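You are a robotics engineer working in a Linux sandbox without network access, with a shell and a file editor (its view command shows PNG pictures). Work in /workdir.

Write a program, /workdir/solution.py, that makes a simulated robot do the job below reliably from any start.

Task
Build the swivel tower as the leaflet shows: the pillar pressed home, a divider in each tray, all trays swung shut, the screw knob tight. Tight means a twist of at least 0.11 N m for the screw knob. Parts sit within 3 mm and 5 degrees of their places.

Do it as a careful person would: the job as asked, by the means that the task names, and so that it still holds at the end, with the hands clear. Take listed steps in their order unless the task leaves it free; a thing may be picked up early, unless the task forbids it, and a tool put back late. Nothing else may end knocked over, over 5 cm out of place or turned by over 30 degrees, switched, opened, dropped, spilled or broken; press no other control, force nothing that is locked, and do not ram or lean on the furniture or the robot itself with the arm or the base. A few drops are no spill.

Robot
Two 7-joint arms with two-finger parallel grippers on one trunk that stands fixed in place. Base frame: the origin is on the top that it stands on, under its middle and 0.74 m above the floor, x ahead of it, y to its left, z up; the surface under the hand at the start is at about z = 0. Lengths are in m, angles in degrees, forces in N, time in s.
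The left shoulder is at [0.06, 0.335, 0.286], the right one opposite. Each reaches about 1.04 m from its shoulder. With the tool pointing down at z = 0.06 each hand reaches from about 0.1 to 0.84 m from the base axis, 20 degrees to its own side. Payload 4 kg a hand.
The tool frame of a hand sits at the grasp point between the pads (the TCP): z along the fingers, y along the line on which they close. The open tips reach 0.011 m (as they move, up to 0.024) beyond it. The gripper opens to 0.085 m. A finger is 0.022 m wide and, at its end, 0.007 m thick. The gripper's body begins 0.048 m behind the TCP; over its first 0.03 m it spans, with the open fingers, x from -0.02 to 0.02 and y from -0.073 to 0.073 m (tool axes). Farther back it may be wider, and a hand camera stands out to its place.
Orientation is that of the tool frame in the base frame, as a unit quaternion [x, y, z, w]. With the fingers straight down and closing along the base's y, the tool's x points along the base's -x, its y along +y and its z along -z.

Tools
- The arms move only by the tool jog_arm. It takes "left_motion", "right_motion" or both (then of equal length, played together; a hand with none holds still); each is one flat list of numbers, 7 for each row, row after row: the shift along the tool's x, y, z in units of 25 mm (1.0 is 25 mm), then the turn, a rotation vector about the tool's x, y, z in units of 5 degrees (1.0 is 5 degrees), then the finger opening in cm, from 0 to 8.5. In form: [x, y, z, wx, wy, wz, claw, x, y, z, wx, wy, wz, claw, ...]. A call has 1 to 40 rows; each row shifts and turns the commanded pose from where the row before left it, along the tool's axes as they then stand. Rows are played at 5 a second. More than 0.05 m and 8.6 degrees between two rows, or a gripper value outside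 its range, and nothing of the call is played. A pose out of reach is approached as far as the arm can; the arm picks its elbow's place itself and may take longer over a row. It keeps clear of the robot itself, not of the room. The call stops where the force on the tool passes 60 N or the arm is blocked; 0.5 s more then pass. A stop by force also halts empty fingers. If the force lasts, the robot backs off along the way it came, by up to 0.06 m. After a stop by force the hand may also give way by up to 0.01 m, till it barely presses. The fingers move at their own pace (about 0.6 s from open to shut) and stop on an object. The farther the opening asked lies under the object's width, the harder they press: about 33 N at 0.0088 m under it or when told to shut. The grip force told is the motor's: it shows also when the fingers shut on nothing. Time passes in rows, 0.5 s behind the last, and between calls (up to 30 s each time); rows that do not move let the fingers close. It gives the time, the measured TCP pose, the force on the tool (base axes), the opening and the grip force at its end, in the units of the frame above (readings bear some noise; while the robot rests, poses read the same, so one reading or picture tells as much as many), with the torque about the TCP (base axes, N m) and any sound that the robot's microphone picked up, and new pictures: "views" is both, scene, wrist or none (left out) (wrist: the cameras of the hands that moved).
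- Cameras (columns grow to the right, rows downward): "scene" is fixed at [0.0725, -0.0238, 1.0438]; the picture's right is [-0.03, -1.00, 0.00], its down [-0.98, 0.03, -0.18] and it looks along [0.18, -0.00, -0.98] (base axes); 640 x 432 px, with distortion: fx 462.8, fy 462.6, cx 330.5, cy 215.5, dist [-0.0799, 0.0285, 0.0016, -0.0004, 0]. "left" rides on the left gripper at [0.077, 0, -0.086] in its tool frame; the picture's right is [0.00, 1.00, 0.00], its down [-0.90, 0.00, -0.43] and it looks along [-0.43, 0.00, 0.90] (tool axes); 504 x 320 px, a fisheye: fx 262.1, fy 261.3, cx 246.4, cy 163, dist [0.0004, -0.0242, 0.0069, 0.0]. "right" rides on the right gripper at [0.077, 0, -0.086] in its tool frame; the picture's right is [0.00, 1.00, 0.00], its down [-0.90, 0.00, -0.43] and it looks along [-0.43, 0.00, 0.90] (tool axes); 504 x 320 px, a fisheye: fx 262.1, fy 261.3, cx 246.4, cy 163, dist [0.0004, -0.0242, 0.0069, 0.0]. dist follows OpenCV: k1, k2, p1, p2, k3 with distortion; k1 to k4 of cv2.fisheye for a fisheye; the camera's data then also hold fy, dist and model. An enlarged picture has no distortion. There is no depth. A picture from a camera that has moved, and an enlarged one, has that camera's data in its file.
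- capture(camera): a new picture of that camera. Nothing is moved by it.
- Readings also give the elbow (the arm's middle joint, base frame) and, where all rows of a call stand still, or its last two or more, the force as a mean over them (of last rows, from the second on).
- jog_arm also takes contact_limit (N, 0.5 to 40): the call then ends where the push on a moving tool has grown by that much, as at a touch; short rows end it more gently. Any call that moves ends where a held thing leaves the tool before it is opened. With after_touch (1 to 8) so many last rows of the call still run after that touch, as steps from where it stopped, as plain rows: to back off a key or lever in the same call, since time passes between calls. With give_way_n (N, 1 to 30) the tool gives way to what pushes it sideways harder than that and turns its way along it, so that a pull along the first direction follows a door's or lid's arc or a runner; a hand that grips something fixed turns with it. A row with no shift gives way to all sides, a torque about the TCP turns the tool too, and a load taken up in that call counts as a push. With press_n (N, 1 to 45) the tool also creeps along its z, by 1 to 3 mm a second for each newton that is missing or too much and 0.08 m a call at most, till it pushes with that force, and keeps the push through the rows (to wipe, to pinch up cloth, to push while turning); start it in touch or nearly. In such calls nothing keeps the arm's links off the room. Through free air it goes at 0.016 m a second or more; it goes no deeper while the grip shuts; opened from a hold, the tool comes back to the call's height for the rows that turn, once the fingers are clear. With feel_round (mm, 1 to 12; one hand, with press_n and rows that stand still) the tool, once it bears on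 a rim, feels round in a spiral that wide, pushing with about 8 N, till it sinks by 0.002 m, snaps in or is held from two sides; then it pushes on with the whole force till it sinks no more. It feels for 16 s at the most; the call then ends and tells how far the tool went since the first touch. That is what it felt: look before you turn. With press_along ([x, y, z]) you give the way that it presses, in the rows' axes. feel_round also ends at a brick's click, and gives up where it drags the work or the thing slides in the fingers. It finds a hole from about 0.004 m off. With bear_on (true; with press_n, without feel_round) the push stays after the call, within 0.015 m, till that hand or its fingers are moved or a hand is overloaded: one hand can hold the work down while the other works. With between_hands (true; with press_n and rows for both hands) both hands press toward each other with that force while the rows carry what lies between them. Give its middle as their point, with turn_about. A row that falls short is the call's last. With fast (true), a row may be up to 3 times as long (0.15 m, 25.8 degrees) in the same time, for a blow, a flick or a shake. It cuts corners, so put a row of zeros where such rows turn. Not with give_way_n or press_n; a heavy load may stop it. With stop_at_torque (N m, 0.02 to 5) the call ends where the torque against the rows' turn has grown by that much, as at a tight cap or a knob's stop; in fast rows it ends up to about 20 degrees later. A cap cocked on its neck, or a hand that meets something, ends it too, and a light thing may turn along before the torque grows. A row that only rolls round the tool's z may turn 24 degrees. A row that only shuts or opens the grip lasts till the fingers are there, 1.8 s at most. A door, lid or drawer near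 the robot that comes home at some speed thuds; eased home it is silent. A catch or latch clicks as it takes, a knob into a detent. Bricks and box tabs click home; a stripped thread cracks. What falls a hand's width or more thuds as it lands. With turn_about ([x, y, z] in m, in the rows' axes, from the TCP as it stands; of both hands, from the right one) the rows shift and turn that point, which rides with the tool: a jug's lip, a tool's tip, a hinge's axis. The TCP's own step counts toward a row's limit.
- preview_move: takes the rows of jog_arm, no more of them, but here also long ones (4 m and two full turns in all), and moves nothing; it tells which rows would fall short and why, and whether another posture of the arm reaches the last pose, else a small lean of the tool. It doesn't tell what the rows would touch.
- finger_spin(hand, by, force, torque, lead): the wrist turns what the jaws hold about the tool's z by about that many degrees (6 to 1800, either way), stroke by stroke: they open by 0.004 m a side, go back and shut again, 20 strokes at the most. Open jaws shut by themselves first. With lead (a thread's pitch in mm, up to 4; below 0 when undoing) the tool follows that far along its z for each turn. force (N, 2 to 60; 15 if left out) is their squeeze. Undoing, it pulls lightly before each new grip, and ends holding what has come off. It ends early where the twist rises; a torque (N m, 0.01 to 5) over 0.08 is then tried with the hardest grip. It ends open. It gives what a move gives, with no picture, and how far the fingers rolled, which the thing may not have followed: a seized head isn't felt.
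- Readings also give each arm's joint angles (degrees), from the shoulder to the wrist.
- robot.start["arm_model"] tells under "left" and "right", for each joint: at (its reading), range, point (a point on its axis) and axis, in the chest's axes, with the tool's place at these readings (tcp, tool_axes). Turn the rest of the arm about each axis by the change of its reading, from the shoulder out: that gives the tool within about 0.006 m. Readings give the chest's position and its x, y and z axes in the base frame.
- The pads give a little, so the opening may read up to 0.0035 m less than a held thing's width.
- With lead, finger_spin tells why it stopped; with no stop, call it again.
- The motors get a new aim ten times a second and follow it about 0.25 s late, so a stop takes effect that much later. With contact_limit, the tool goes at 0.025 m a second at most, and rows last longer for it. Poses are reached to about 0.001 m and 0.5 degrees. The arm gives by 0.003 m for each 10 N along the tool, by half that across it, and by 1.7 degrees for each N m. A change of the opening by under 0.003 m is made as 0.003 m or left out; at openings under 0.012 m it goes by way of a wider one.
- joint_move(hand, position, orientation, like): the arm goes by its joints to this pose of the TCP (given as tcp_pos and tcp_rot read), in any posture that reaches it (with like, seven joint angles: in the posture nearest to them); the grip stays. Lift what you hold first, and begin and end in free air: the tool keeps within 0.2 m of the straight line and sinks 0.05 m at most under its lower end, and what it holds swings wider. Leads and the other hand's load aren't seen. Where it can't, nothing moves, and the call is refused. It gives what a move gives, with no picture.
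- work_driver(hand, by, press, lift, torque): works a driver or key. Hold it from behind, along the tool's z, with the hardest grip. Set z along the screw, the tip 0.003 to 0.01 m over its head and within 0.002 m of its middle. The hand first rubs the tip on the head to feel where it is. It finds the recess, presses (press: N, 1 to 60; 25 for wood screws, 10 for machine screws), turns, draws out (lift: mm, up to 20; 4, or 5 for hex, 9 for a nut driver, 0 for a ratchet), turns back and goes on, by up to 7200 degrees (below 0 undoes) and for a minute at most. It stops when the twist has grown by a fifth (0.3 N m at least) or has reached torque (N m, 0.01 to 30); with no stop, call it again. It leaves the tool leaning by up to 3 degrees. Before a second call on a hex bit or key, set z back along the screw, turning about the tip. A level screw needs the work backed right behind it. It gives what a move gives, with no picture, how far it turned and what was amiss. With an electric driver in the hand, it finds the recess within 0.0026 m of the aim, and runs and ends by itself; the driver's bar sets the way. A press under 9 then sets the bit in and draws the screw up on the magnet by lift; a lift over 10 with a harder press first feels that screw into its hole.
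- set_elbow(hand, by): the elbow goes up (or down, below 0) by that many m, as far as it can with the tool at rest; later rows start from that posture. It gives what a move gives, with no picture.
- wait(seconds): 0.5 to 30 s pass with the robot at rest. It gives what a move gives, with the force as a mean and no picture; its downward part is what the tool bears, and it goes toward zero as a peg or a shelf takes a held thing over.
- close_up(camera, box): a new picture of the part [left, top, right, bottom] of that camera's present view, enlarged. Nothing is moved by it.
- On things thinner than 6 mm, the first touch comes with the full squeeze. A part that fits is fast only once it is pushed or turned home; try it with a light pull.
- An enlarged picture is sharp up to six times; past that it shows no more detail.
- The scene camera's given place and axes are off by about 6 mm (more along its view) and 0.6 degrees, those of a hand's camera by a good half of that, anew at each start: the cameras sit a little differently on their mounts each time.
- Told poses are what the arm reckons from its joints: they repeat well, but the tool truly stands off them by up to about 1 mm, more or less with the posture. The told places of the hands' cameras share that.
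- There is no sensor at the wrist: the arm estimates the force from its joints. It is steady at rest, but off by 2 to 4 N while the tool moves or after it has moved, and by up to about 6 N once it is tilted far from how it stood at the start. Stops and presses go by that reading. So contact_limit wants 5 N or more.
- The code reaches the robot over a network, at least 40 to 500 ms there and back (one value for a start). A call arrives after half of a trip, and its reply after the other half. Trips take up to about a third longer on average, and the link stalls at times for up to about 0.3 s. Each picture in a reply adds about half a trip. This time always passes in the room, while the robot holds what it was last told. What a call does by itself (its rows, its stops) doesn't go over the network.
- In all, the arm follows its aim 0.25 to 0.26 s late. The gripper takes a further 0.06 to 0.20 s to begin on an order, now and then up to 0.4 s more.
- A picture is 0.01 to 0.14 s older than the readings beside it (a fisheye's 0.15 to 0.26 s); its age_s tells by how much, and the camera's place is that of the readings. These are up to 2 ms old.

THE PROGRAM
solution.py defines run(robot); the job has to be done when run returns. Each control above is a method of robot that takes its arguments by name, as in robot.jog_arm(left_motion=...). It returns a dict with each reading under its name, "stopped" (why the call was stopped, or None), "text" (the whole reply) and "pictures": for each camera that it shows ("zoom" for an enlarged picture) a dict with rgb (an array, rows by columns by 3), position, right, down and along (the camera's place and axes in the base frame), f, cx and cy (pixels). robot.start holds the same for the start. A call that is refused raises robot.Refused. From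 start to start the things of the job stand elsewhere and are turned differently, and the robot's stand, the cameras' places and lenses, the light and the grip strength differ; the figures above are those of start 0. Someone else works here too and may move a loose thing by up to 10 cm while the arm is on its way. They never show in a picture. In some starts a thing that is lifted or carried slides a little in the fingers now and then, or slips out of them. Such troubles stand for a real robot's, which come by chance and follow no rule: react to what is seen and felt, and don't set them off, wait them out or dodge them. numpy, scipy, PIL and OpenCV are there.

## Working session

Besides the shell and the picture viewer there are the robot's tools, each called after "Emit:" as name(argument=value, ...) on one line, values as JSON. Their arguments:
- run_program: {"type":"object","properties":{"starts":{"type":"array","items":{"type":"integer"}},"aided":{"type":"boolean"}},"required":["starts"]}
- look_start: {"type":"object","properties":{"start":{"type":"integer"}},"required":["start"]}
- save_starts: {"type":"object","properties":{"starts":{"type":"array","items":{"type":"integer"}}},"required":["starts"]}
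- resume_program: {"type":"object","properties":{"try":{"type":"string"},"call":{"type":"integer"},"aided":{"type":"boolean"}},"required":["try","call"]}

Start 0 reads:
clock: 0.0
left_tcp_pos: [0.4292, 0.1656, 0.3504]
left_tcp_rot: [0.0, 1.0, 0.0, 0.0]
left_wrist_force: [0.0, 0.0, 0.0]
left_ft_torque: [0.0, 0.0, 0.0]
left_finger_gap: 0.0851
left_grasp_force: 0.0
left_joint angles: [4.2, 14.4, -25.9, 83.4, 6.3, 83.6, 149.8]
left_elbow: [0.1621, 0.3279, 0.6941]
right_tcp_pos: [0.4243, -0.1759, 0.3156]
right_tcp_rot: [0.001, 1.0, 0.001, 0.0]
right_wrist_force: [0.0, 0.0, 0.0]
right_ft_torque: [0.0, 0.0, 0.0]
right_finger_gap: 0.0851
right_grasp_force: 0.0
right_joint angles: [-11.7, 17.6, -46.2, 89.8, 12.8, 78.1, 144.2]
right_elbow: [0.179, -0.3621, 0.688]
chest position: [0.0, 0.0001, 0.2858]
chest axes: [[1.0, -0.0004, 0.0], [0.0004, 1.0, 0.0], [0.0, 0.0, 1.0]]
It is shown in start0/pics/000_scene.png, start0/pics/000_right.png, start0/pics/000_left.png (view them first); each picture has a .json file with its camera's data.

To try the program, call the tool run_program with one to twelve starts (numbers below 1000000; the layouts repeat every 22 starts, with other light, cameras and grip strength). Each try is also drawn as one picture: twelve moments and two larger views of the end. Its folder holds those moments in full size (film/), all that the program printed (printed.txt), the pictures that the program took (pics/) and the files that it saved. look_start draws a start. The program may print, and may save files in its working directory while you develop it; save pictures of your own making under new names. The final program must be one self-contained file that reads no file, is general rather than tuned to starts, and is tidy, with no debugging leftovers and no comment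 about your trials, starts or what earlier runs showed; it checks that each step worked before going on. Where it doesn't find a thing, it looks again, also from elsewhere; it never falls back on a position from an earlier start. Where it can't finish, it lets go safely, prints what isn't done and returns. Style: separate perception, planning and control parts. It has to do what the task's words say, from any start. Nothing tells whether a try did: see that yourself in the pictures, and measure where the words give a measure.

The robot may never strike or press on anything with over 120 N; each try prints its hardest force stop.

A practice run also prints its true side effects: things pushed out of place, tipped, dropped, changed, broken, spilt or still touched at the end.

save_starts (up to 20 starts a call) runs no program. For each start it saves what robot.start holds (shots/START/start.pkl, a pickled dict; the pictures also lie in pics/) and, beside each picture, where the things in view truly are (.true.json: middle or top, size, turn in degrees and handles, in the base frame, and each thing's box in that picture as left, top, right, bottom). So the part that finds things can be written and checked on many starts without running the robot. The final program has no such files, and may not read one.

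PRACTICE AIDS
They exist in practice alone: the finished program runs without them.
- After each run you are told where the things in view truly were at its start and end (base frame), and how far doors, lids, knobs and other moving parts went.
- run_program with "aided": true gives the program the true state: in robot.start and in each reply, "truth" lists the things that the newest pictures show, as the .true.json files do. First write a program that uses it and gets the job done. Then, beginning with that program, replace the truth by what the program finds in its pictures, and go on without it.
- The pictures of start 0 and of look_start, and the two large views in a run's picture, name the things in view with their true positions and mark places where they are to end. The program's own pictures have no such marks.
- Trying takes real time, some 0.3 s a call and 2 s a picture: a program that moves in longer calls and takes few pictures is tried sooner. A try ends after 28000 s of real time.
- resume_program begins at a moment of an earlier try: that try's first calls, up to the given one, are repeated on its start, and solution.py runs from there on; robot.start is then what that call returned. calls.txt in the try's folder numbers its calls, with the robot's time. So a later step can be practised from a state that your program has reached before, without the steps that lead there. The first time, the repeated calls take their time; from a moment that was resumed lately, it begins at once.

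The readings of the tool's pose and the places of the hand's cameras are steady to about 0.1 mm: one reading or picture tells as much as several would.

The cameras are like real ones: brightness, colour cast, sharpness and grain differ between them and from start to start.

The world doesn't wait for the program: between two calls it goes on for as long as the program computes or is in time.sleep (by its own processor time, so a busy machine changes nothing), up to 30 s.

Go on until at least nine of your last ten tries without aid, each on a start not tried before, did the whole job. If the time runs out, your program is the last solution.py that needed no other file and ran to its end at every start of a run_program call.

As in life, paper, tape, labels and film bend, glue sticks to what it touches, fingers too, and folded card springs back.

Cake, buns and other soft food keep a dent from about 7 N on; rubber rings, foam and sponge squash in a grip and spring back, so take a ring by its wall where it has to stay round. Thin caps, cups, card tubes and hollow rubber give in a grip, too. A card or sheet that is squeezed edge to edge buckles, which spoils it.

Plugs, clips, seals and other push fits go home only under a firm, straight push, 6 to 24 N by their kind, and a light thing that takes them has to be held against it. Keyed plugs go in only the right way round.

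```bash
cd /workdir; ls -laR . | head -50; cat start0/pics/*.json; nproc; free -g; python3 -V; pip list 2>/dev/null
```

```text
.:
total 16
drwxr-xr-x  4 agent agent 4096 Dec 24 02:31 .
drwxr-xr-x 22 root  root  4096 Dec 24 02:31 ..
drwxr-xr-x  2 agent agent 4096 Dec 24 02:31 pics
drwxr-xr-x  3 agent agent 4096 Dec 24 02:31 start0

./pics:
total 8
drwxr-xr-x 2 agent agent 4096 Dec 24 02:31 .
drwxr-xr-x 4 agent agent 4096 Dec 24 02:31 ..

./start0:
total 12
drwxr-xr-x 3 agent agent 4096 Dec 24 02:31 .
drwxr-xr-x 4 agent agent 4096 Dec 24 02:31 ..
drwxr-xr-x 2 agent agent 4096 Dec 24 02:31 pics

./start0/pics:
total 888
drwxr-xr-x 2 agent agent   4096 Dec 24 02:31 .
drwxr-xr-x 3 agent agent   4096 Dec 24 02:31 ..
-rw-r--r-- 1 agent agent    267 Jan  1  1970 000_left.json
-rw-r--r-- 1 agent agent 242390 Jan  1  1970 000_left.png
-rw-r--r-- 1 agent agent    268 Jan  1  1970 000_right.json
-rw-r--r-- 1 agent agent 253513 Jan  1  1970 000_right.png
-rw-r--r-- 1 agent agent    279 Jan  1  1970 000_scene.json
-rw-r--r-- 1 agent agent 387302 Jan  1  1970 000_scene.png
{"position": [0.353, 0.1662, 0.4352], "right": [-0.0018, 1.0, 0.0007], "down": [0.9023, 0.0013, 0.4309], "along": [0.4309, 0.0015, -0.9023], "f": 262.1, "cx": 246.4, "cy": 163.0, "fy": 261.3, "dist": [0.0004, -0.0242, 0.0069, 0.0], "model": "fisheye", "age_s": 0.201}{"position": [0.3477, -0.1756, 0.4017], "right": [-0.0003, 1.0, 0.003], "down": [0.9027, -0.001, 0.4303], "along": [0.4303, 0.0029, -0.9027], "f": 262.1, "cx": 246.4, "cy": 163.0, "fy": 261.3, "dist": [0.0004, -0.0242, 0.0069, 0.0], "model": "fisheye", "age_s": 0.173}{"position": [0.0725, -0.0238, 1.0438], "right": [-0.0256, -0.9997, 0.0], "down": [-0.9829, 0.0252, -0.1824], "along": [0.1824, -0.0047, -0.9832], "f": 462.8, "cx": 330.5, "cy": 215.5, "fy":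 462.6, "dist": [-0.0799, 0.0285, 0.0016, -0.0004, 0], "model": "radial", "age_s": 0.085}2
               total        used        free      shared  buff/cache   available
Mem:               3           0           3           0           0           3
Swap:              0           0           0
Python 3.13.15
```

View /workdir/start0/pics/000_scene.png

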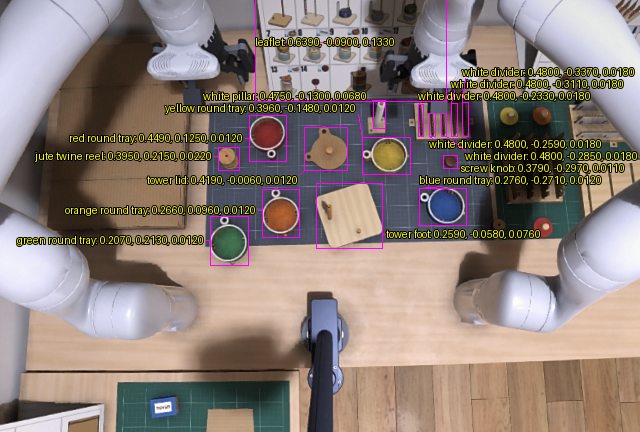

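View /workdir/start0/pics/000_left.png

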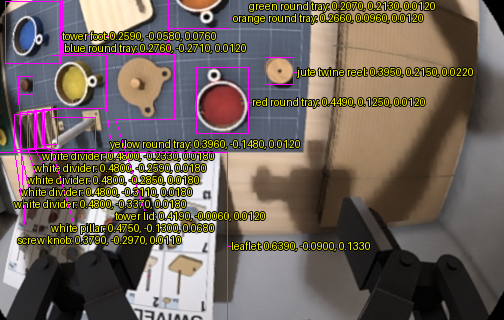

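View /workdir/start0/pics/000_right.png

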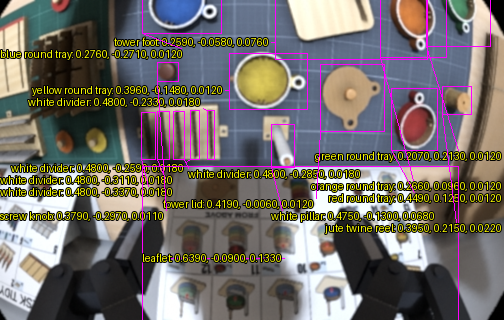

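Emit:
save_starts(starts=[0,1,2,3,4,5,6,7,8,9,10,11,12,13,14,15,16,17,18,19])

```text
shots/0: start.pkl, pics/000_scene.true.json, pics/000_right.true.json, pics/000_left.true.json
shots/1: start.pkl, pics/000_scene.true.json, pics/000_right.true.json, pics/000_left.true.json
shots/2: start.pkl, pics/000_scene.true.json, pics/000_right.true.json, pics/000_left.true.json
shots/3: start.pkl, pics/000_scene.true.json, pics/000_right.true.json, pics/000_left.true.json
shots/4: start.pkl, pics/000_scene.true.json, pics/000_right.true.json, pics/000_left.true.json
shots/5: start.pkl, pics/000_scene.true.json, pics/000_right.true.json, pics/000_left.true.json
shots/6: start.pkl, pics/000_scene.true.json, pics/000_right.true.json, pics/000_left.true.json
shots/7: start.pkl, pics/000_scene.true.json, pics/000_right.true.json, pics/000_left.true.json
shots/8: start.pkl, pics/000_scene.true.json, pics/000_right.true.json, pics/000_left.true.json
shots/9: start.pkl, pics/000_scene.true.json, pics/000_right.true.json, pics/000_left.true.json
shots/10: start.pkl, pics/000_scene.true.json, pics/000_right.true.json, pics/000_left.true.json
shots/11: start.pkl, pics/000_scene.true.json, pics/000_right.true.json, pics/000_left.true.json
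shots/12: start.pkl, pics/000_scene.true.json, pics/000_right.true.json, pics/000_left.true.json
shots/13: start.pkl, pics/000_scene.true.json, pics/000_right.true.json, pics/000_left.true.json
shots/14: start.pkl, pics/000_scene.true.json, pics/000_right.true.json, pics/000_left.true.json
shots/15: start.pkl, pics/000_scene.true.json, pics/000_right.true.json, pics/000_left.true.json
shots/16: start.pkl, pics/000_scene.true.json, pics/000_right.true.json, pics/000_left.true.json
shots/17: start.pkl, pics/000_scene.true.json, pics/000_right.true.json, pics/000_left.true.json
shots/18: start.pkl, pics/000_scene.true.json, pics/000_right.true.json, pics/000_left.true.json
shots/19: start.pkl, pics/000_scene.true.json, pics/000_right.true.json, pics/000_left.true.json
```

```bash
cd /workdir; ls -R shots | head -30; cat shots/0/pics/*scene*.true.json; python3 -c "
import numpy, scipy, cv2, PIL; print(numpy.__version__, scipy.__version__, cv2.__version__, PIL.__version__)
import pickle
d=pickle.load(open('shots/0/start.pkl','rb'))
for k,v in d.items():
    if k=='pictures':
        for c,p in v.items(): print(c,{a:(b if a!='rgb' else b.shape) for a,b in p.items()})
    else: print(k,repr(v))
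"
```

```text
shots:
0
1
10
11
12
13
14
15
16
17
18
19
2
3
4
5
6
7
8
9

shots/0:
pics
start.pkl

shots/0/pics:
000_left.json
000_left.png
000_left.true.json
{"time_s": 0.0, "things": [{"name": "tower foot", "centre": [0.259, -0.058, 0.076], "size": [0.124, 0.126, 0.152], "yaw": 17.0, "tilt": 0, "foot_top_z": [0.0, 0.152], "box": [316, 183, 382, 248]}, {"name": "blue round tray", "centre": [0.276, -0.271, 0.012], "size": [0.082, 0.11, 0.024], "yaw": -22.0, "tilt": 0, "foot_top_z": [0.0, 0.024], "box": [419, 188, 466, 225]}, {"name": "white divider", "centre": [0.48, -0.233, 0.018], "size": [0.074, 0.003, 0.02], "yaw": 0.0, "tilt": 0, "foot_top_z": [0.008, 0.028], "box": [418, 104, 423, 136]}, {"name": "green round tray", "centre": [0.207, 0.213, 0.012], "size": [0.082, 0.11, 0.024], "yaw": -80.0, "tilt": 0, "foot_top_z": [0.0, 0.024], "box": [210, 216, 248, 265]}, {"name": "white divider", "centre": [0.48, -0.259, 0.018], "size": [0.074, 0.003, 0.02], "yaw": 0.0, "tilt": 0, "foot_top_z": [0.008, 0.028], "box": [429, 113, 435, 136]}, {"name": "yellow round tray", "centre": [0.396, -0.148, 0.012], "size": [0.082, 0.11, 0.024], "yaw": -1.0, "tilt": 0, "foot_top_z": [0.0, 0.024], "box": [362, 137, 410, 174]}, {"name": "white divider", "centre": [0.48, -0.285, 0.018], "size": [0.074, 0.003, 0.02], "yaw": 0.0, "tilt": 0, "foot_top_z": [0.008, 0.028], "box": [441, 113, 446, 136]}, {"name": "orange round tray", "centre": [0.266, 0.096, 0.012], "size": [0.082, 0.11, 0.024], "yaw": -78.0, "tilt": 0, "foot_top_z": [0.0, 0.024], "box": [262, 189, 299, 237]}, {"name": "white divider", "centre": [0.48, -0.311, 0.018], "size": [0.074, 0.003, 0.02], "yaw": 0.0, "tilt": 0, "foot_top_z": [0.008, 0.028], "box": [451, 103, 457, 136]}, {"name": "red round tray", "centre": [0.449, 0.125, 0.012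], "size": [0.082, 0.11, 0.024], "yaw": 102.0, "tilt": 0, "foot_top_z": [0.0, 0.024], "box": [249, 115, 286, 161]}, {"name": "white divider", "centre": [0.48, -0.337, 0.018], "size": [0.074, 0.003, 0.02], "yaw": 0.0, "tilt": 0, "foot_top_z": [0.008, 0.028], "box": [462, 102, 468, 136]}, {"name": "tower lid", "centre": [0.419, -0.006, 0.012], "size": [0.102, 0.107, 0.025], "yaw": -77.0, "tilt": 0, "foot_top_z": [0.0, 0.025], "box": [304, 127, 347, 170]}, {"name": "white pillar", "centre": [0.475, -0.13, 0.068], "size": [0.016, 0.016, 0.129], "yaw": -90.0, "tilt": 0, "foot_top_z": [0.004, 0.133], "box": [373, 100, 385, 128]}, {"name": "screw knob", "centre": [0.379, -0.297, 0.011], "size": [0.028, 0.028, 0.021], "yaw": 85.0, "tilt": 0, "foot_top_z": [0.0, 0.021], "box": [443, 155, 457, 168]}, {"name": "leaflet", "centre": [0.639, -0.09, 0.133], "size": [0.42, 0.193, 0.265], "yaw": -90.0, "tilt": 0, "foot_top_z": [0.0, 0.265], "box": [255, -15, 446, 101]}, {"name": "jute twine reel", "centre": [0.395, 0.215, 0.022], "size": [0.038, 0.038, 0.044], "yaw": -90.0, "tilt": 0, "foot_top_z": [0.0, 0.044], "box": [218, 147, 239, 170]}]}2.3.5 1.16.1 4.12.0 12.3.0
stopped None
text 'clock: 0.0\nleft_tcp_pos: [0.4292, 0.1656, 0.3504]\nleft_tcp_rot: [0.0, 1.0, 0.0, 0.0]\nleft_wrist_force: [0.0, 0.0, 0.0]\nleft_ft_torque: [0.0, 0.0, 0.0]\nleft_finger_gap: 0.0851\nleft_grasp_force: 0.0\nleft_joint angles: [4.2, 14.4, -25.9, 83.4, 6.3, 83.6, 149.8]\nleft_elbow: [0.1621, 0.3279, 0.6941]\nright_tcp_pos: [0.4243, -0.1759, 0.3156]\nright_tcp_rot: [0.001, 1.0, 0.001, 0.0]\nright_wrist_force: [0.0, 0.0, 0.0]\nright_ft_torque: [0.0, 0.0, 0.0]\nright_finger_gap: 0.0851\nright_grasp_force: 0.0\nright_joint angles: [-11.7, 17.6, -46.2, 89.8, 12.8, 78.1, 144.2]\nright_elbow: [0.179, -0.3621, 0.688]\nchest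 position: [0.0, 0.0001, 0.2858]\nchest axes: [[1.0, -0.0004, 0.0], [0.0004, 1.0, 0.0], [0.0, 0.0, 1.0]]'
clock 0.0
left_tcp_pos [0.4292, 0.1656, 0.3504]
left_tcp_rot [0.0, 1.0, 0.0, 0.0]
left_wrist_force [0.0, 0.0, 0.0]
left_ft_torque [0.0, 0.0, 0.0]
left_finger_gap 0.0851
left_grasp_force 0.0
left_joint angles [4.2, 14.4, -25.9, 83.4, 6.3, 83.6, 149.8]
left_elbow [0.1621, 0.3279, 0.6941]
right_tcp_pos [0.4243, -0.1759, 0.3156]
right_tcp_rot [0.001, 1.0, 0.001, 0.0]
right_wrist_force [0.0, 0.0, 0.0]
right_ft_torque [0.0, 0.0, 0.0]
right_finger_gap 0.0851
right_grasp_force 0.0
right_joint angles [-11.7, 17.6, -46.2, 89.8, 12.8, 78.1, 144.2]
right_elbow [0.179, -0.3621, 0.688]
chest position [0.0, 0.0001, 0.2858]
chest axes [[1.0, -0.0004, 0.0], [0.0004, 1.0, 0.0], [0.0, 0.0, 1.0]]
scene {'position': array([ 0.0725, -0.0238,  1.0438]), 'right': array([-0.0256, -0.9997,  0.    ]), 'down': array([-0.9829,  0.0252, -0.1824]), 'along': array([ 0.1824, -0.0047, -0.9832]), 'f': 462.8, 'cx': 330.5, 'cy': 215.5, 'fy': 462.6, 'dist': array([-0.0799,  0.0285,  0.0016, -0.0004,  0.    ]), 'model': 'radial', 'age_s': 0.085, 'rgb': (432, 640, 3)}
right {'position': array([ 0.3477, -0.1756,  0.4017]), 'right': array([-3.e-04,  1.e+00,  3.e-03]), 'down': array([ 0.9027, -0.001 ,  0.4303]), 'along': array([ 0.4303,  0.0029, -0.9027]), 'f': 262.1, 'cx': 246.4, 'cy': 163.0, 'fy': 261.3, 'dist': array([ 0.0004, -0.0242,  0.0069,  0.    ]), 'model': 'fisheye', 'age_s': 0.173, 'rgb': (320, 504, 3)}
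left {'position': array([0.353 , 0.1662, 0.4352]), 'right': array([-1.8e-03,  1.0e+00,  7.0e-04]), 'down': array([0.9023, 0.0013, 0.4309]), 'along': array([ 0.4309,  0.0015, -0.9023]), 'f': 262.1, 'cx': 246.4, 'cy': 163.0, 'fy': 261.3, 'dist': array([ 0.0004, -0.0242,  0.0069,  0.    ]), 'model': 'fisheye', 'age_s': 0.201, 'rgb': (320, 504, 3)}
arm_model {'left': {'at': [4.22, 14.4, -25.92, 83.41, 6.3, 83.6, 149.83], 'range': [[-175.0, 175.0], [-126.0, 126.0], [-175.0, 175.0], [2.0, 145.0], [-175.0, 175.0], [-117.0, 117.0], [-175.0, 175.0]], 'point': [[0.06, 0.33, -0.1283], [0.0604, 0.3354, 0.0], [0.113, 0.3379, 0.2038], [0.1621, 0.3285, 0.4083], [0.3381, 0.219, 0.3858], [0.4291, 0.166, 0.3741], [0.4291, 0.1659, 0.2066]], 'axis': [[0.0, 0.0, -1.0], [0.0736, 0.9973, 0.0], [0.248, -0.0183, 0.9686], [0.4884, 0.8658, -0.1087], [0.8596, -0.4988, -0.111], [0.502, 0.8649, 0.0003], [0.0006, 0.0, -1.0]], 'slides': [False, False, False, False, False, False, False], 'tcp': [0.4292, 0.1659, 0.0646], 'tool_axes': [[-1.0, -0.0008, -0.0006], [-0.0008, 1.0, 0.0], [0.0006, 0.0, -1.0]]}, 'right': {'at': [-11.69, 17.59, -46.19, 89.76, 12.76, 78.09, 144.16], 'range': [[-175.0, 175.0], [-126.0, 126.0], [-175.0, 175.0], [2.0, 145.0], [-175.0, 175.0], [-117.0, 117.0], [-175.0, 175.0]], 'point': [[0.06, -0.33, -0.1283], [0.0589, -0.3353, 0.0], [0.1199, -0.3544, 0.2006], [0.1788, -0.3621, 0.4025], [0.3408, -0.2375, 0.3611], [0.4247, -0.1767, 0.3394], [0.4246, -0.1762, 0.1719]], 'axis': [[0.0, 0.0, 1.0], [0.2026, 0.9793, 0.0], [-0.296, 0.0612, -0.9532], [-0.5334, 0.8173, 0.2181], [-0.7937, -0.5727, 0.2052], [-0.5848, 0.8112, 0.002], [0.0002, -0.0023, 1.0]], 'slides': [False, False, False, False, False, False, False], 'tcp': [0.4246, -0.1758, 0.0299], 'tool_axes': [[-1.0, 0.0009, 0.0002], [0.0009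, 1.0, 0.0023], [-0.0002, 0.0023, -1.0]]}}
```

```bash
cd /workdir; mkdir -p dev; cat > dev/mont.py <<'E'
import pickle, sys, numpy as np, cv2
from PIL import Image
def mont(ims, cols):
    h=max(i.shape[0] for i in ims); w=max(i.shape[1] for i in ims)
    rows=(len(ims)+cols-1)//cols
    o=np.zeros((rows*h,cols*w,3),np.uint8)
    for k,i in enumerate(ims):
        o[k//cols*h:k//cols*h+i.shape[0],k%cols*w:k%cols*w+i.shape[1]]=i
    return o
if __name__=='__main__':
    for g in range(0,20,6):
        ims=[]
        for s in range(g,min(g+6,20)):
            d=pickle.load(open(f'shots/{s}/start.pkl','rb'))
            im=d['scene']['rgb'].copy()
            cv2.putText(im,str(s),(10,420),0,1,(255,0,0),2)
            ims.append(im)
        Image.fromarray(mont(ims,3)).save(f'dev/m{g}.png')
E
python3 dev/mont.py
python3 - <<'E'
import json
for s in range(20):
    t=json.load(open(f'/workdir/shots/{s}/pics/000_scene.true.json'))['things']
    print(s, '; '.join(f"{x['name'].replace(' round tray','').replace('white ','').replace('tower ','')} {x['centre'][0]},{x['centre'][1]},{x['yaw']:.0f}" + ('' if x['name'] not in ('tower foot','leaflet') else str(x['size'])) for x in t))
E
```

```text
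0 foot 0.259,-0.058,17[0.124, 0.126, 0.152]; blue 0.276,-0.271,-22; divider 0.48,-0.233,0; green 0.207,0.213,-80; divider 0.48,-0.259,0; yellow 0.396,-0.148,-1; divider 0.48,-0.285,0; orange 0.266,0.096,-78; divider 0.48,-0.311,0; red 0.449,0.125,102; divider 0.48,-0.337,0; lid 0.419,-0.006,-77; pillar 0.475,-0.13,-90; screw knob 0.379,-0.297,85; leaflet 0.639,-0.09,-90[0.42, 0.193, 0.265]; jute twine reel 0.395,0.215,-90
1 foot 0.169,-0.089,-13[0.124, 0.126, 0.152]; blue 0.208,-0.273,-140; divider 0.48,-0.233,0; green 0.285,0.225,-158; divider 0.48,-0.259,0; yellow 0.35,-0.309,-165; divider 0.48,-0.285,0; orange 0.17,0.063,-81; divider 0.48,-0.311,0; red 0.447,0.108,-108; divider 0.48,-0.337,0; lid 0.463,-0.041,-92; pillar 0.475,-0.13,-90; screw knob 0.371,-0.14,10; jute twine reel 0.395,0.215,-90; leaflet 0.636,-0.09,-88[0.42, 0.193, 0.265]
2 foot 0.193,0.019,37[0.124, 0.126, 0.152]; blue 0.206,-0.16,-154; divider 0.48,-0.133,0; green 0.249,0.329,61; divider 0.48,-0.159,0; yellow 0.335,-0.188,-165; divider 0.48,-0.185,0; orange 0.245,0.193,-69; divider 0.48,-0.211,0; red 0.391,0.219,88; divider 0.48,-0.237,0; lid 0.435,0.101,-87; pillar 0.475,-0.03,-90; screw knob 0.332,0.011,-168; jute twine reel 0.395,0.315,-90; leaflet 0.645,0.028,-90[0.42, 0.193, 0.265]
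3 foot 0.262,-0.054,74[0.124, 0.126, 0.152]; blue 0.186,-0.24,156; divider 0.48,-0.233,0; green 0.261,0.223,-100; divider 0.48,-0.259,0; yellow 0.35,-0.295,79; divider 0.48,-0.285,0; orange 0.248,0.105,-84; divider 0.48,-0.311,0; red 0.462,0.104,-92; divider 0.48,-0.337,0; lid 0.414,-0.014,-87; pillar 0.475,-0.13,-90; screw knob 0.574,-0.347,-66; jute twine reel 0.395,0.215,-90; sloping panel 0.355,-0.437,-90
4 foot 0.206,-0.118,-79[0.124, 0.126, 0.152]; blue 0.029,-0.191,8; divider 0.43,-0.283,0; green 0.053,0.129,-84; divider 0.43,-0.309,0; yellow 0.232,-0.299,-139; divider 0.43,-0.335,0; orange 0.206,0.03,106; divider 0.43,-0.361,0; red 0.376,0.076,-90; divider 0.43,-0.387,0; lid 0.403,-0.076,103; pillar 0.425,-0.18,-90; screw knob 0.36,-0.247,98; yellow pot lid 0.44,-0.498,-90; sloping panel 0.305,-0.487,-90
5 foot 0.298,0.027,-98[0.124, 0.126, 0.152]; blue 0.175,-0.141,-101; divider 0.48,-0.133,0; green 0.215,0.33,-7; divider 0.48,-0.159,0; yellow 0.333,-0.188,-142; divider 0.48,-0.185,0; orange 0.229,0.173,-83; divider 0.48,-0.211,0; red 0.414,0.194,-96; divider 0.48,-0.237,0; lid 0.457,0.068,-100; pillar 0.475,-0.03,-90; screw knob 0.161,0.057,-24; jute twine reel 0.395,0.315,-90; leaflet 0.639,0.01,-90[0.42, 0.193, 0.265]
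6 foot 0.31,0.252,-92[0.124, 0.126, 0.152]; blue 0.184,0.1,32; divider 0.48,0.067,0; green 0.299,0.47,180; divider 0.48,0.041,0; yellow 0.344,0.101,-146; divider 0.48,0.015,0; orange 0.157,0.424,-177; divider 0.48,-0.011,0; red 0.418,0.404,98; divider 0.48,-0.037,0; lid 0.446,0.281,-90; pillar 0.475,0.17,-90; screw knob 0.182,0.308,-176; sloping panel 0.355,-0.137,-90; jute twine reel 0.395,0.515,-90
7 foot 0.24,-0.056,93[0.124, 0.126, 0.152]; blue 0.255,-0.21,-177; divider 0.48,-0.233,0; green 0.168,0.214,66; divider 0.48,-0.259,0; yellow 0.372,-0.171,4; divider 0.48,-0.285,0; orange 0.188,0.081,70; divider 0.48,-0.311,0; red 0.432,0.133,-86; divider 0.48,-0.337,0; lid 0.392,0.0,-110; pillar 0.475,-0.13,-90; screw knob 0.361,-0.277,-109; jute twine reel 0.395,0.215,-90; sloping panel 0.355,-0.437,-90
8 foot 0.189,-0.108,2[0.124, 0.126, 0.152]; blue 0.217,-0.262,-66; divider 0.48,-0.233,0; green 0.16,0.229,-82; divider 0.48,-0.259,0; yellow 0.369,-0.314,-10; divider 0.48,-0.285,0; orange 0.294,0.073,-87; divider 0.48,-0.311,0; red 0.462,0.119,119; divider 0.48,-0.337,0; lid 0.365,-0.117,-5; pillar 0.475,-0.13,-90; screw knob 0.642,-0.365,84; jute twine reel 0.395,0.215,-90; yellow pot lid 0.49,-0.448,-90
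9 foot 0.279,-0.303,13[0.124, 0.126, 0.152]; blue 0.094,-0.457,-33; divider 0.48,-0.433,0; green 0.26,0.029,-176; divider 0.48,-0.459,0; yellow 0.354,-0.466,-172; divider 0.48,-0.485,0; orange 0.213,-0.141,-93; divider 0.48,-0.511,0; red 0.482,-0.089,175; divider 0.48,-0.537,0; lid 0.44,-0.225,-100; pillar 0.475,-0.33,-90; screw knob 0.229,-0.492,90; sloping panel 0.355,-0.637,-90; sloping panel 0.355,-0.671,-90
10 foot 0.236,-0.008,-77[0.124, 0.126, 0.152]; blue 0.067,-0.183,-48; divider 0.43,-0.183,0; green 0.183,0.285,-100; divider 0.43,-0.209,0; yellow 0.258,-0.155,76; divider 0.43,-0.235,0; orange 0.216,0.151,-90; divider 0.43,-0.261,0; red 0.365,0.182,-83; divider 0.43,-0.287,0; lid 0.404,0.046,-76; pillar 0.425,-0.08,-90; screw knob 0.179,-0.262,13; jute twine reel 0.345,0.265,-90; leaflet 0.585,-0.055,-89[0.42, 0.193, 0.265]
11 foot 0.225,0.252,166[0.124, 0.126, 0.152]; blue 0.164,0.055,141; divider 0.48,0.067,0; green 0.248,0.524,-90; divider 0.48,0.041,0; yellow 0.337,0.047,-158; divider 0.48,0.015,0; orange 0.21,0.412,-82; divider 0.48,-0.011,0; red 0.391,0.423,70; divider 0.48,-0.037,0; lid 0.4,0.275,-78; pillar 0.475,0.17,-90; screw knob 0.36,0.157,95; jute twine reel 0.395,0.515,-90; sloping panel 0.355,-0.137,-90
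12 foot 0.229,-0.074,15[0.124, 0.126, 0.152]; blue 0.055,-0.162,12; divider 0.48,-0.233,0; green 0.279,0.23,180; divider 0.48,-0.259,0; yellow 0.352,-0.293,-167; divider 0.48,-0.285,0; orange 0.196,0.106,-102; divider 0.48,-0.311,0; red 0.356,0.097,-96; divider 0.48,-0.337,0; lid 0.462,-0.038,19; pillar 0.475,-0.13,-90; screw knob 0.399,-0.17,-168; leaflet 0.642,-0.084,-90[0.42, 0.193, 0.265]; jute twine reel 0.395,0.215,-90
13 foot 0.215,0.53,106[0.124, 0.126, 0.152]; blue 0.181,0.379,88; divider 0.48,0.367,0; green 0.106,0.798,86; divider 0.48,0.341,0; yellow 0.301,0.333,178; divider 0.48,0.315,0; orange 0.266,0.715,-104; divider 0.48,0.289,0; red 0.435,0.709,-109; divider 0.48,0.263,0; lid 0.382,0.56,-87; pillar 0.475,0.47,-90; screw knob 0.424,0.45,-162; sloping panel 0.355,0.061,-90; sloping panel 0.355,0.095,-90
14 foot 0.198,-0.053,101[0.124, 0.126, 0.152]; blue 0.23,-0.276,172; divider 0.48,-0.233,0; green 0.116,0.155,19; divider 0.48,-0.259,0; yellow 0.375,-0.271,-160; divider 0.48,-0.285,0; orange 0.268,0.113,-74; divider 0.48,-0.311,0; red 0.44,0.113,-77; divider 0.48,-0.337,0; lid 0.423,-0.037,157; pillar 0.475,-0.13,-90; screw knob 0.29,-0.39,-71; jute twine reel 0.395,0.215,-90; leaflet 0.639,-0.09,-90[0.42, 0.193, 0.265]
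15 foot 0.253,0.245,-92[0.124, 0.126, 0.152]; blue 0.132,0.076,171; divider 0.48,0.067,0; green 0.215,0.539,83; divider 0.48,0.041,0; yellow 0.335,0.062,-7; divider 0.48,0.015,0; orange 0.197,0.4,-12; divider 0.48,-0.011,0; red 0.414,0.395,-82; divider 0.48,-0.037,0; lid 0.388,0.276,-90; pillar 0.475,0.17,-90; screw knob 0.147,0.188,57; sloping panel 0.355,-0.137,-90; jute twine reel 0.395,0.515,-90
16 foot 0.239,-0.185,-35[0.124, 0.126, 0.152]; blue 0.22,-0.362,91; divider 0.48,-0.333,0; green 0.217,0.12,-94; divider 0.48,-0.359,0; yellow 0.349,-0.364,-165; divider 0.48,-0.385,0; orange 0.184,0.003,-83; divider 0.48,-0.411,0; red 0.417,0.01,103; divider 0.48,-0.437,0; lid 0.412,-0.129,-100; pillar 0.475,-0.23,-90; screw knob 0.336,-0.469,-103; jute twine reel 0.395,0.115,-90; sloping panel 0.355,-0.537,-90
17 foot 0.299,0.261,-90[0.124, 0.126, 0.152]; blue 0.243,-0.004,-88; divider 0.48,0.067,0; green 0.283,0.525,-78; divider 0.48,0.041,0; yellow 0.198,0.117,-169; divider 0.48,0.015,0; orange 0.268,0.411,-89; divider 0.48,-0.011,0; red 0.444,0.397,-88; divider 0.48,-0.037,0; lid 0.439,0.28,-86; pillar 0.475,0.17,-90; screw knob 0.341,0.162,-6; sloping panel 0.355,-0.137,-90; jute twine reel 0.395,0.515,-90
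18 foot 0.224,-0.081,-102[0.124, 0.126, 0.152]; blue 0.176,-0.239,-101; divider 0.48,-0.183,0; green 0.203,0.257,175; divider 0.48,-0.209,0; yellow 0.375,-0.221,-160; divider 0.48,-0.235,0; orange 0.187,0.119,173; divider 0.48,-0.261,0; red 0.336,0.16,102; divider 0.48,-0.287,0; lid 0.472,0.051,-3; pillar 0.475,-0.08,-90; screw knob 0.388,-0.328,-80; jute twine reel 0.395,0.265,-90; leaflet 0.64,-0.028,-91[0.42, 0.193, 0.265]
19 foot 0.296,0.211,-177[0.124, 0.126, 0.152]; blue 0.143,0.047,134; divider 0.48,0.067,0; green 0.282,0.53,-86; divider 0.48,0.041,0; yellow 0.319,0.041,-104; divider 0.48,0.015,0; orange 0.213,0.361,-89; divider 0.48,-0.011,0; red 0.47,0.414,169; divider 0.48,-0.037,0; lid 0.436,0.257,-91; pillar 0.475,0.17,-90; screw knob 0.599,-0.067,85; jute twine reel 0.395,0.515,-90; big cardboard bundle 0.465,0.77,-90Traceback (most recent call last):
  File "/workdir/dev/mont.py", line 15, in <module>
    im=d['scene']['rgb'].copy()
       ~^^^^^^^^^
KeyError: 'scene'
```

View /workdir/dev/m0.png

```text
The path /workdir/dev/m0.png does not exist. Please provide a valid path.
```

```bash
cd /workdir; sed -i "s/d\['scene'\]/d['pictures']['scene']/" dev/mont.py; python3 dev/mont.py; python3 -c "
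import pickle
d=pickle.load(open('shots/0/start.pkl','rb')); print(d.keys())"
```

```text
dict_keys(['stopped', 'text', 'clock', 'left_tcp_pos', 'left_tcp_rot', 'left_wrist_force', 'left_ft_torque', 'left_finger_gap', 'left_grasp_force', 'left_joint angles', 'left_elbow', 'right_tcp_pos', 'right_tcp_rot', 'right_wrist_force', 'right_ft_torque', 'right_finger_gap', 'right_grasp_force', 'right_joint angles', 'right_elbow', 'chest position', 'chest axes', 'pictures', 'arm_model'])
```

View /workdir/dev/m0.png

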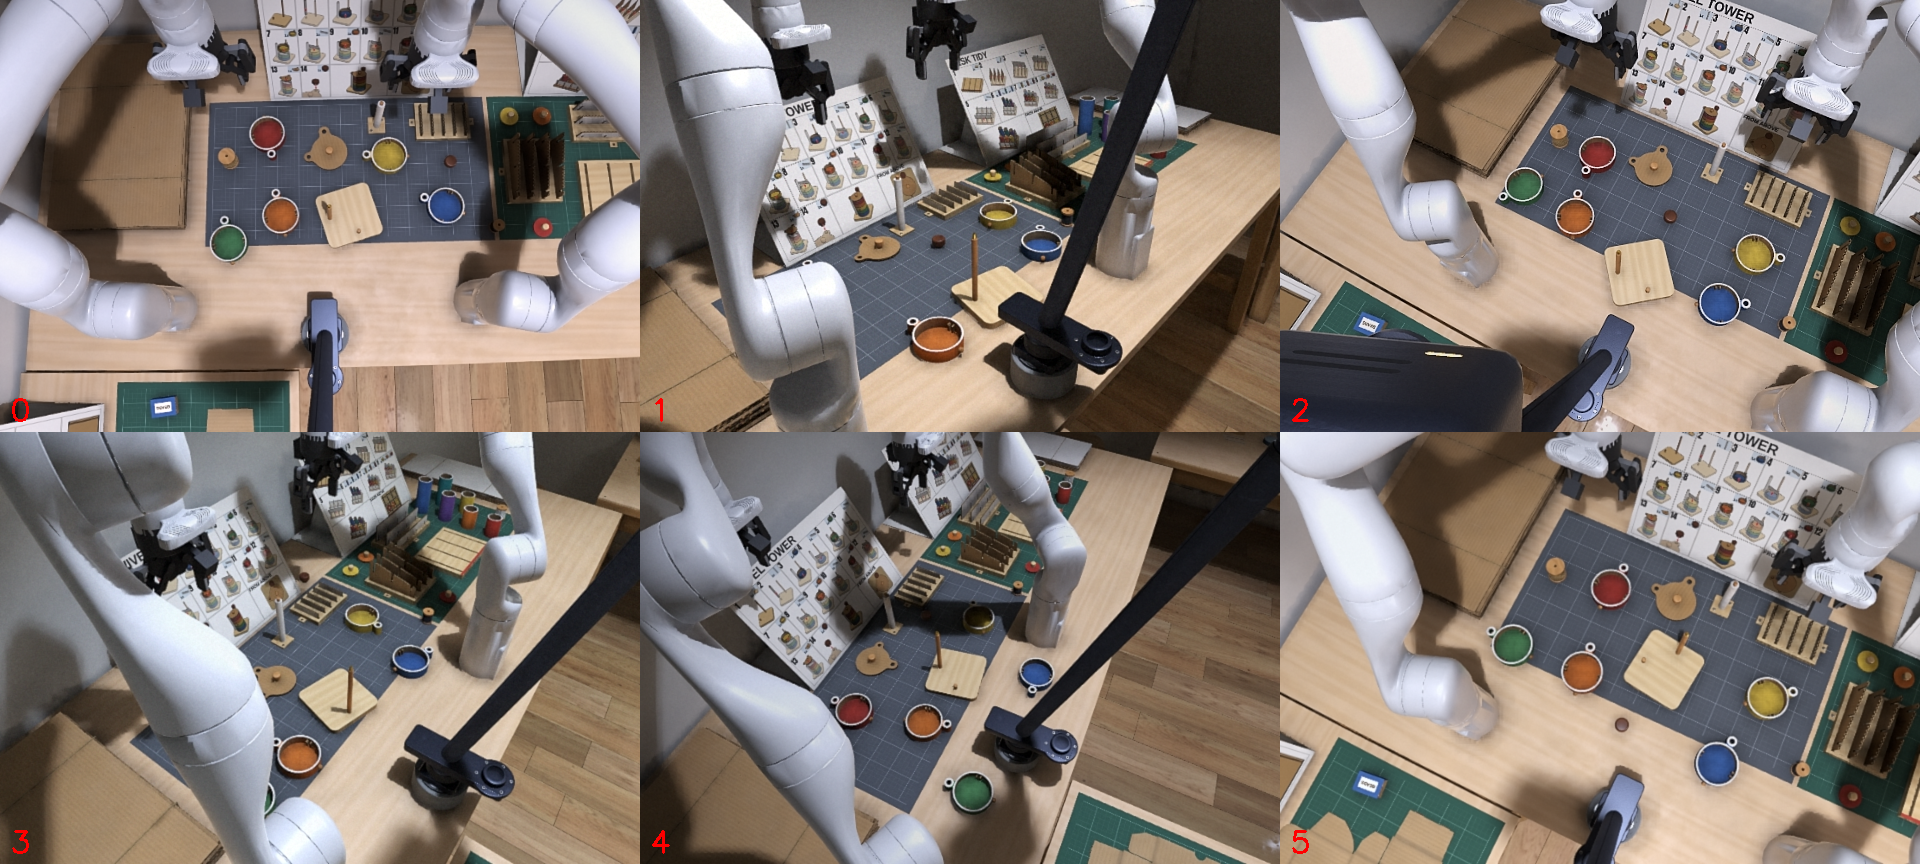

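View /workdir/dev/m6.png

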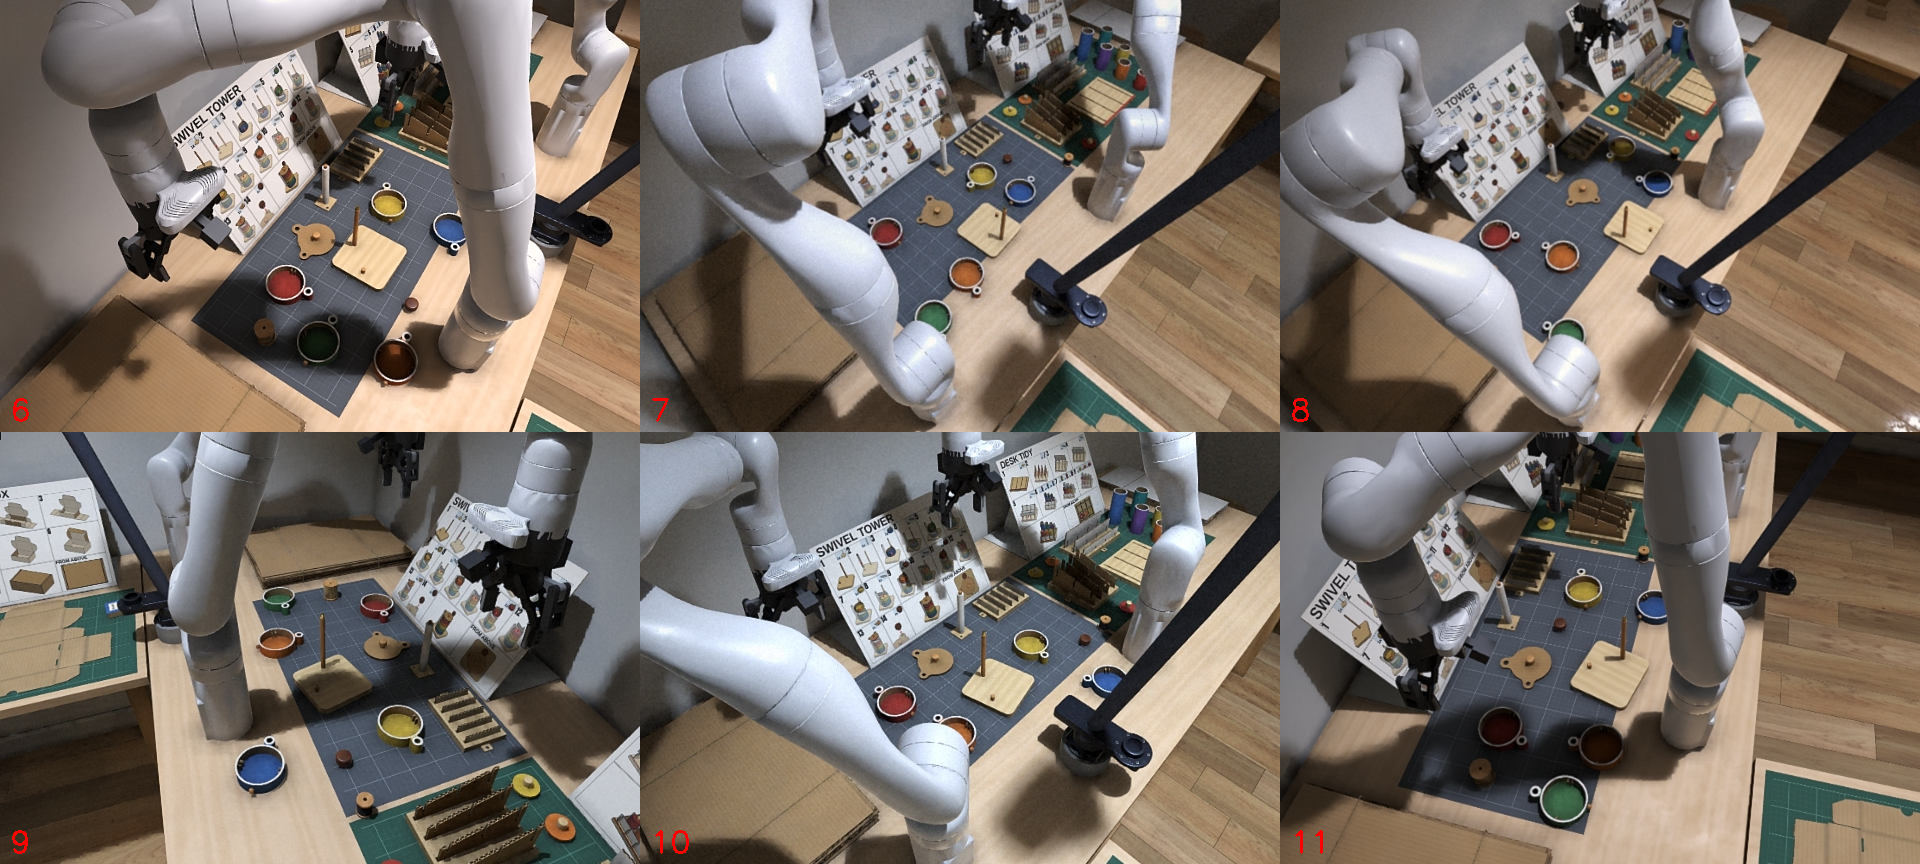

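View /workdir/dev/m12.png

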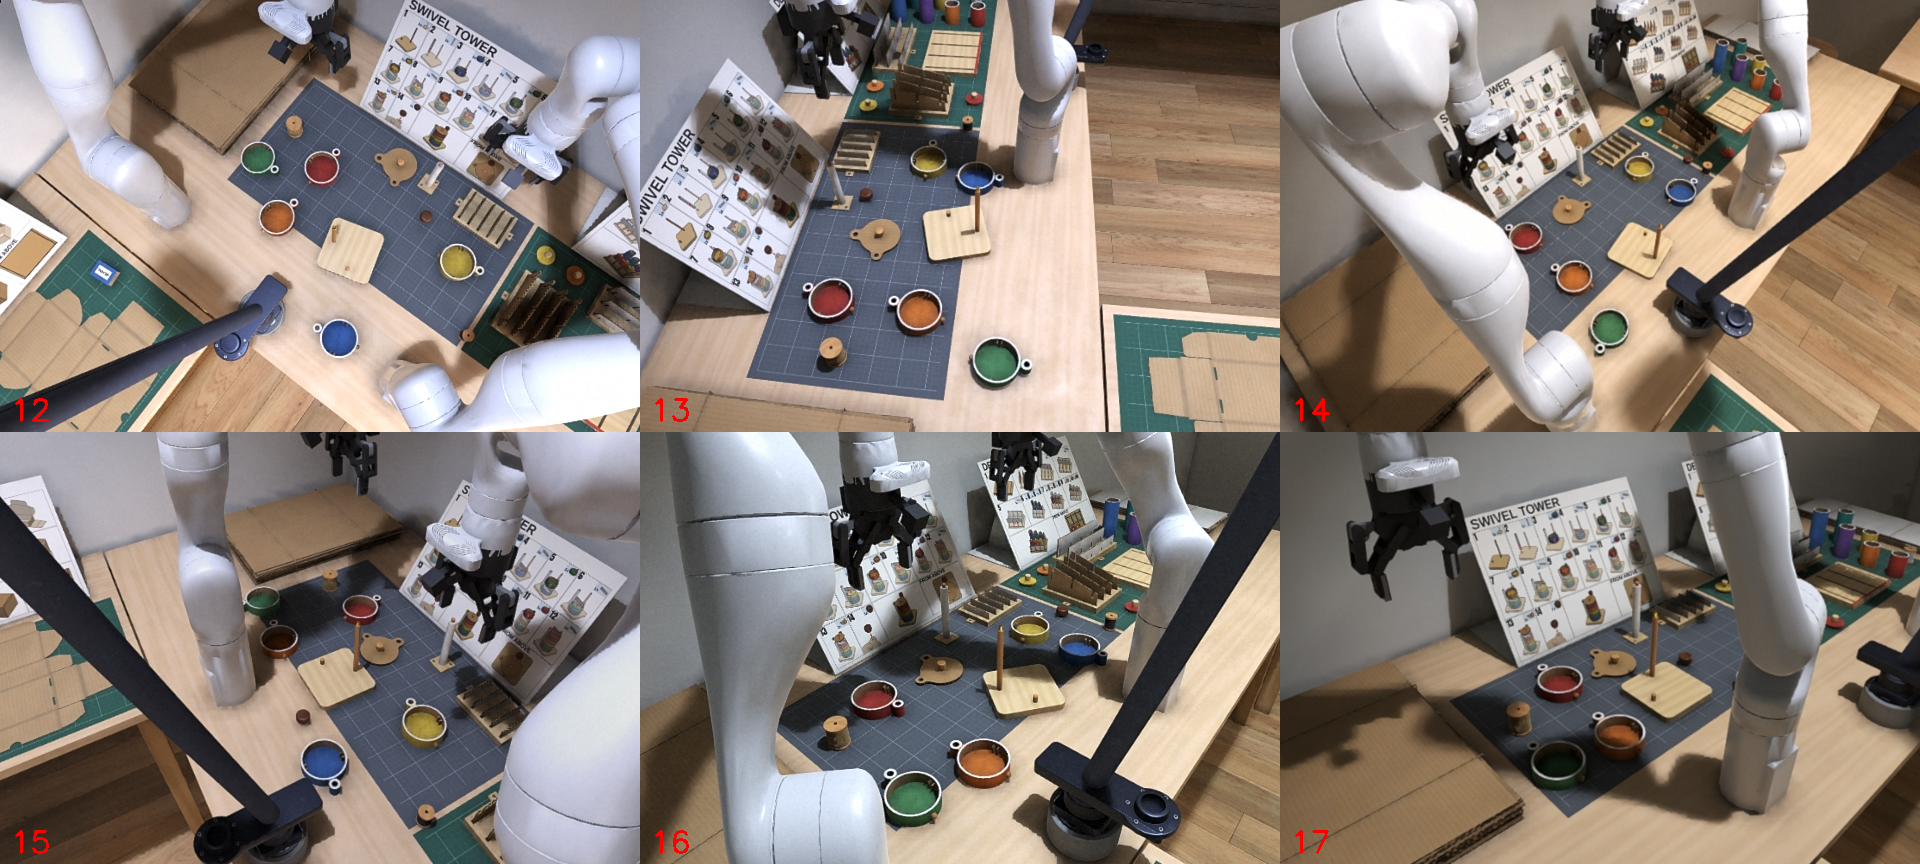

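```bash
cd /workdir; cat > dev/lib0.py <<'E'
import numpy as np, json, pickle
from scipy.spatial.transform import Rotation as Rot
from PIL import Image

def down(yaw=0.0, pitch=0.0):
    return (Rot.from_euler('z',yaw,degrees=True)*Rot.from_euler('y',-pitch,degrees=True)*Rot.from_quat([0,1,0,0])).as_matrix()
class A:
    def __init__(s,robot):
        s.r=robot; s.last=robot.start; s.claw={'left':8.5,'right':8.5}
    def pose(s,h):
        return np.array(s.last[h+'_tcp_pos']),Rot.from_quat(s.last[h+'_tcp_rot']).as_matrix()
    def go(s,h,p,R,claw=None,step=0.045,**kw):
        p0,R0=s.pose(h); p=np.array(p,float)
        if claw is not None: s.claw[h]=claw
        rv=Rot.from_matrix(R0.T@R).as_rotvec()
        n=int(max(1,np.ceil(np.linalg.norm(p-p0)/step),np.ceil(np.degrees(np.linalg.norm(rv))/8)))
        rows=[];Rc=R0
        for i in range(n):
            rows+=list(Rc.T@(p-p0)/n/0.025)+list(np.degrees(rv)/n/5)+[s.claw[h]]
            Rc=Rc@Rot.from_rotvec(rv/n).as_matrix()
        s.last=s.r.jog_arm(**{h+'_motion':[float(x) for x in rows]},**kw)
        return s.last
    def save(s,name,pic):
        Image.fromarray(pic['rgb']).save(name+'.png')
        pickle.dump(pic,open(name+'.pkl','wb'))
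E
cat dev/lib0.py > solution.py; cat >> solution.py <<'E'
def run(robot):
    a=A(robot)
    R=down(0,28)
    cam=np.array([0.639-0.27,-0.09,0.133+0.197])
    p=cam-R@np.array([0.077,0,-0.086])
    r=a.go('right',p,R)
    print(r['text'])
    r=robot.capture(camera='right'); print(r['text'], r.keys())
    a.save('leaf',r['pictures']['right'])
    for i,dy in enumerate([0.13,0,-0.13]):
      for j,dd in enumerate([0.09,-0.01,-0.10]):
        cam=np.array([0.639-0.81*0.2+0.59*dd,-0.09+dy,0.133+0.59*0.2+0.81*dd])
        p=cam-R@np.array([0.077,0,-0.086])
        r=a.go('right',p,R)
        r=robot.close_up(camera='right',box=[140,80,360,240])
        print(r['text'])
        a.save(f'leaf{i}{j}',r['pictures']['zoom'])
    print({k:v for k,v in r['pictures']['zoom'].items() if k!='rgb'}, r['pictures']['zoom']['rgb'].shape)
E
```

```text
(no output)
```

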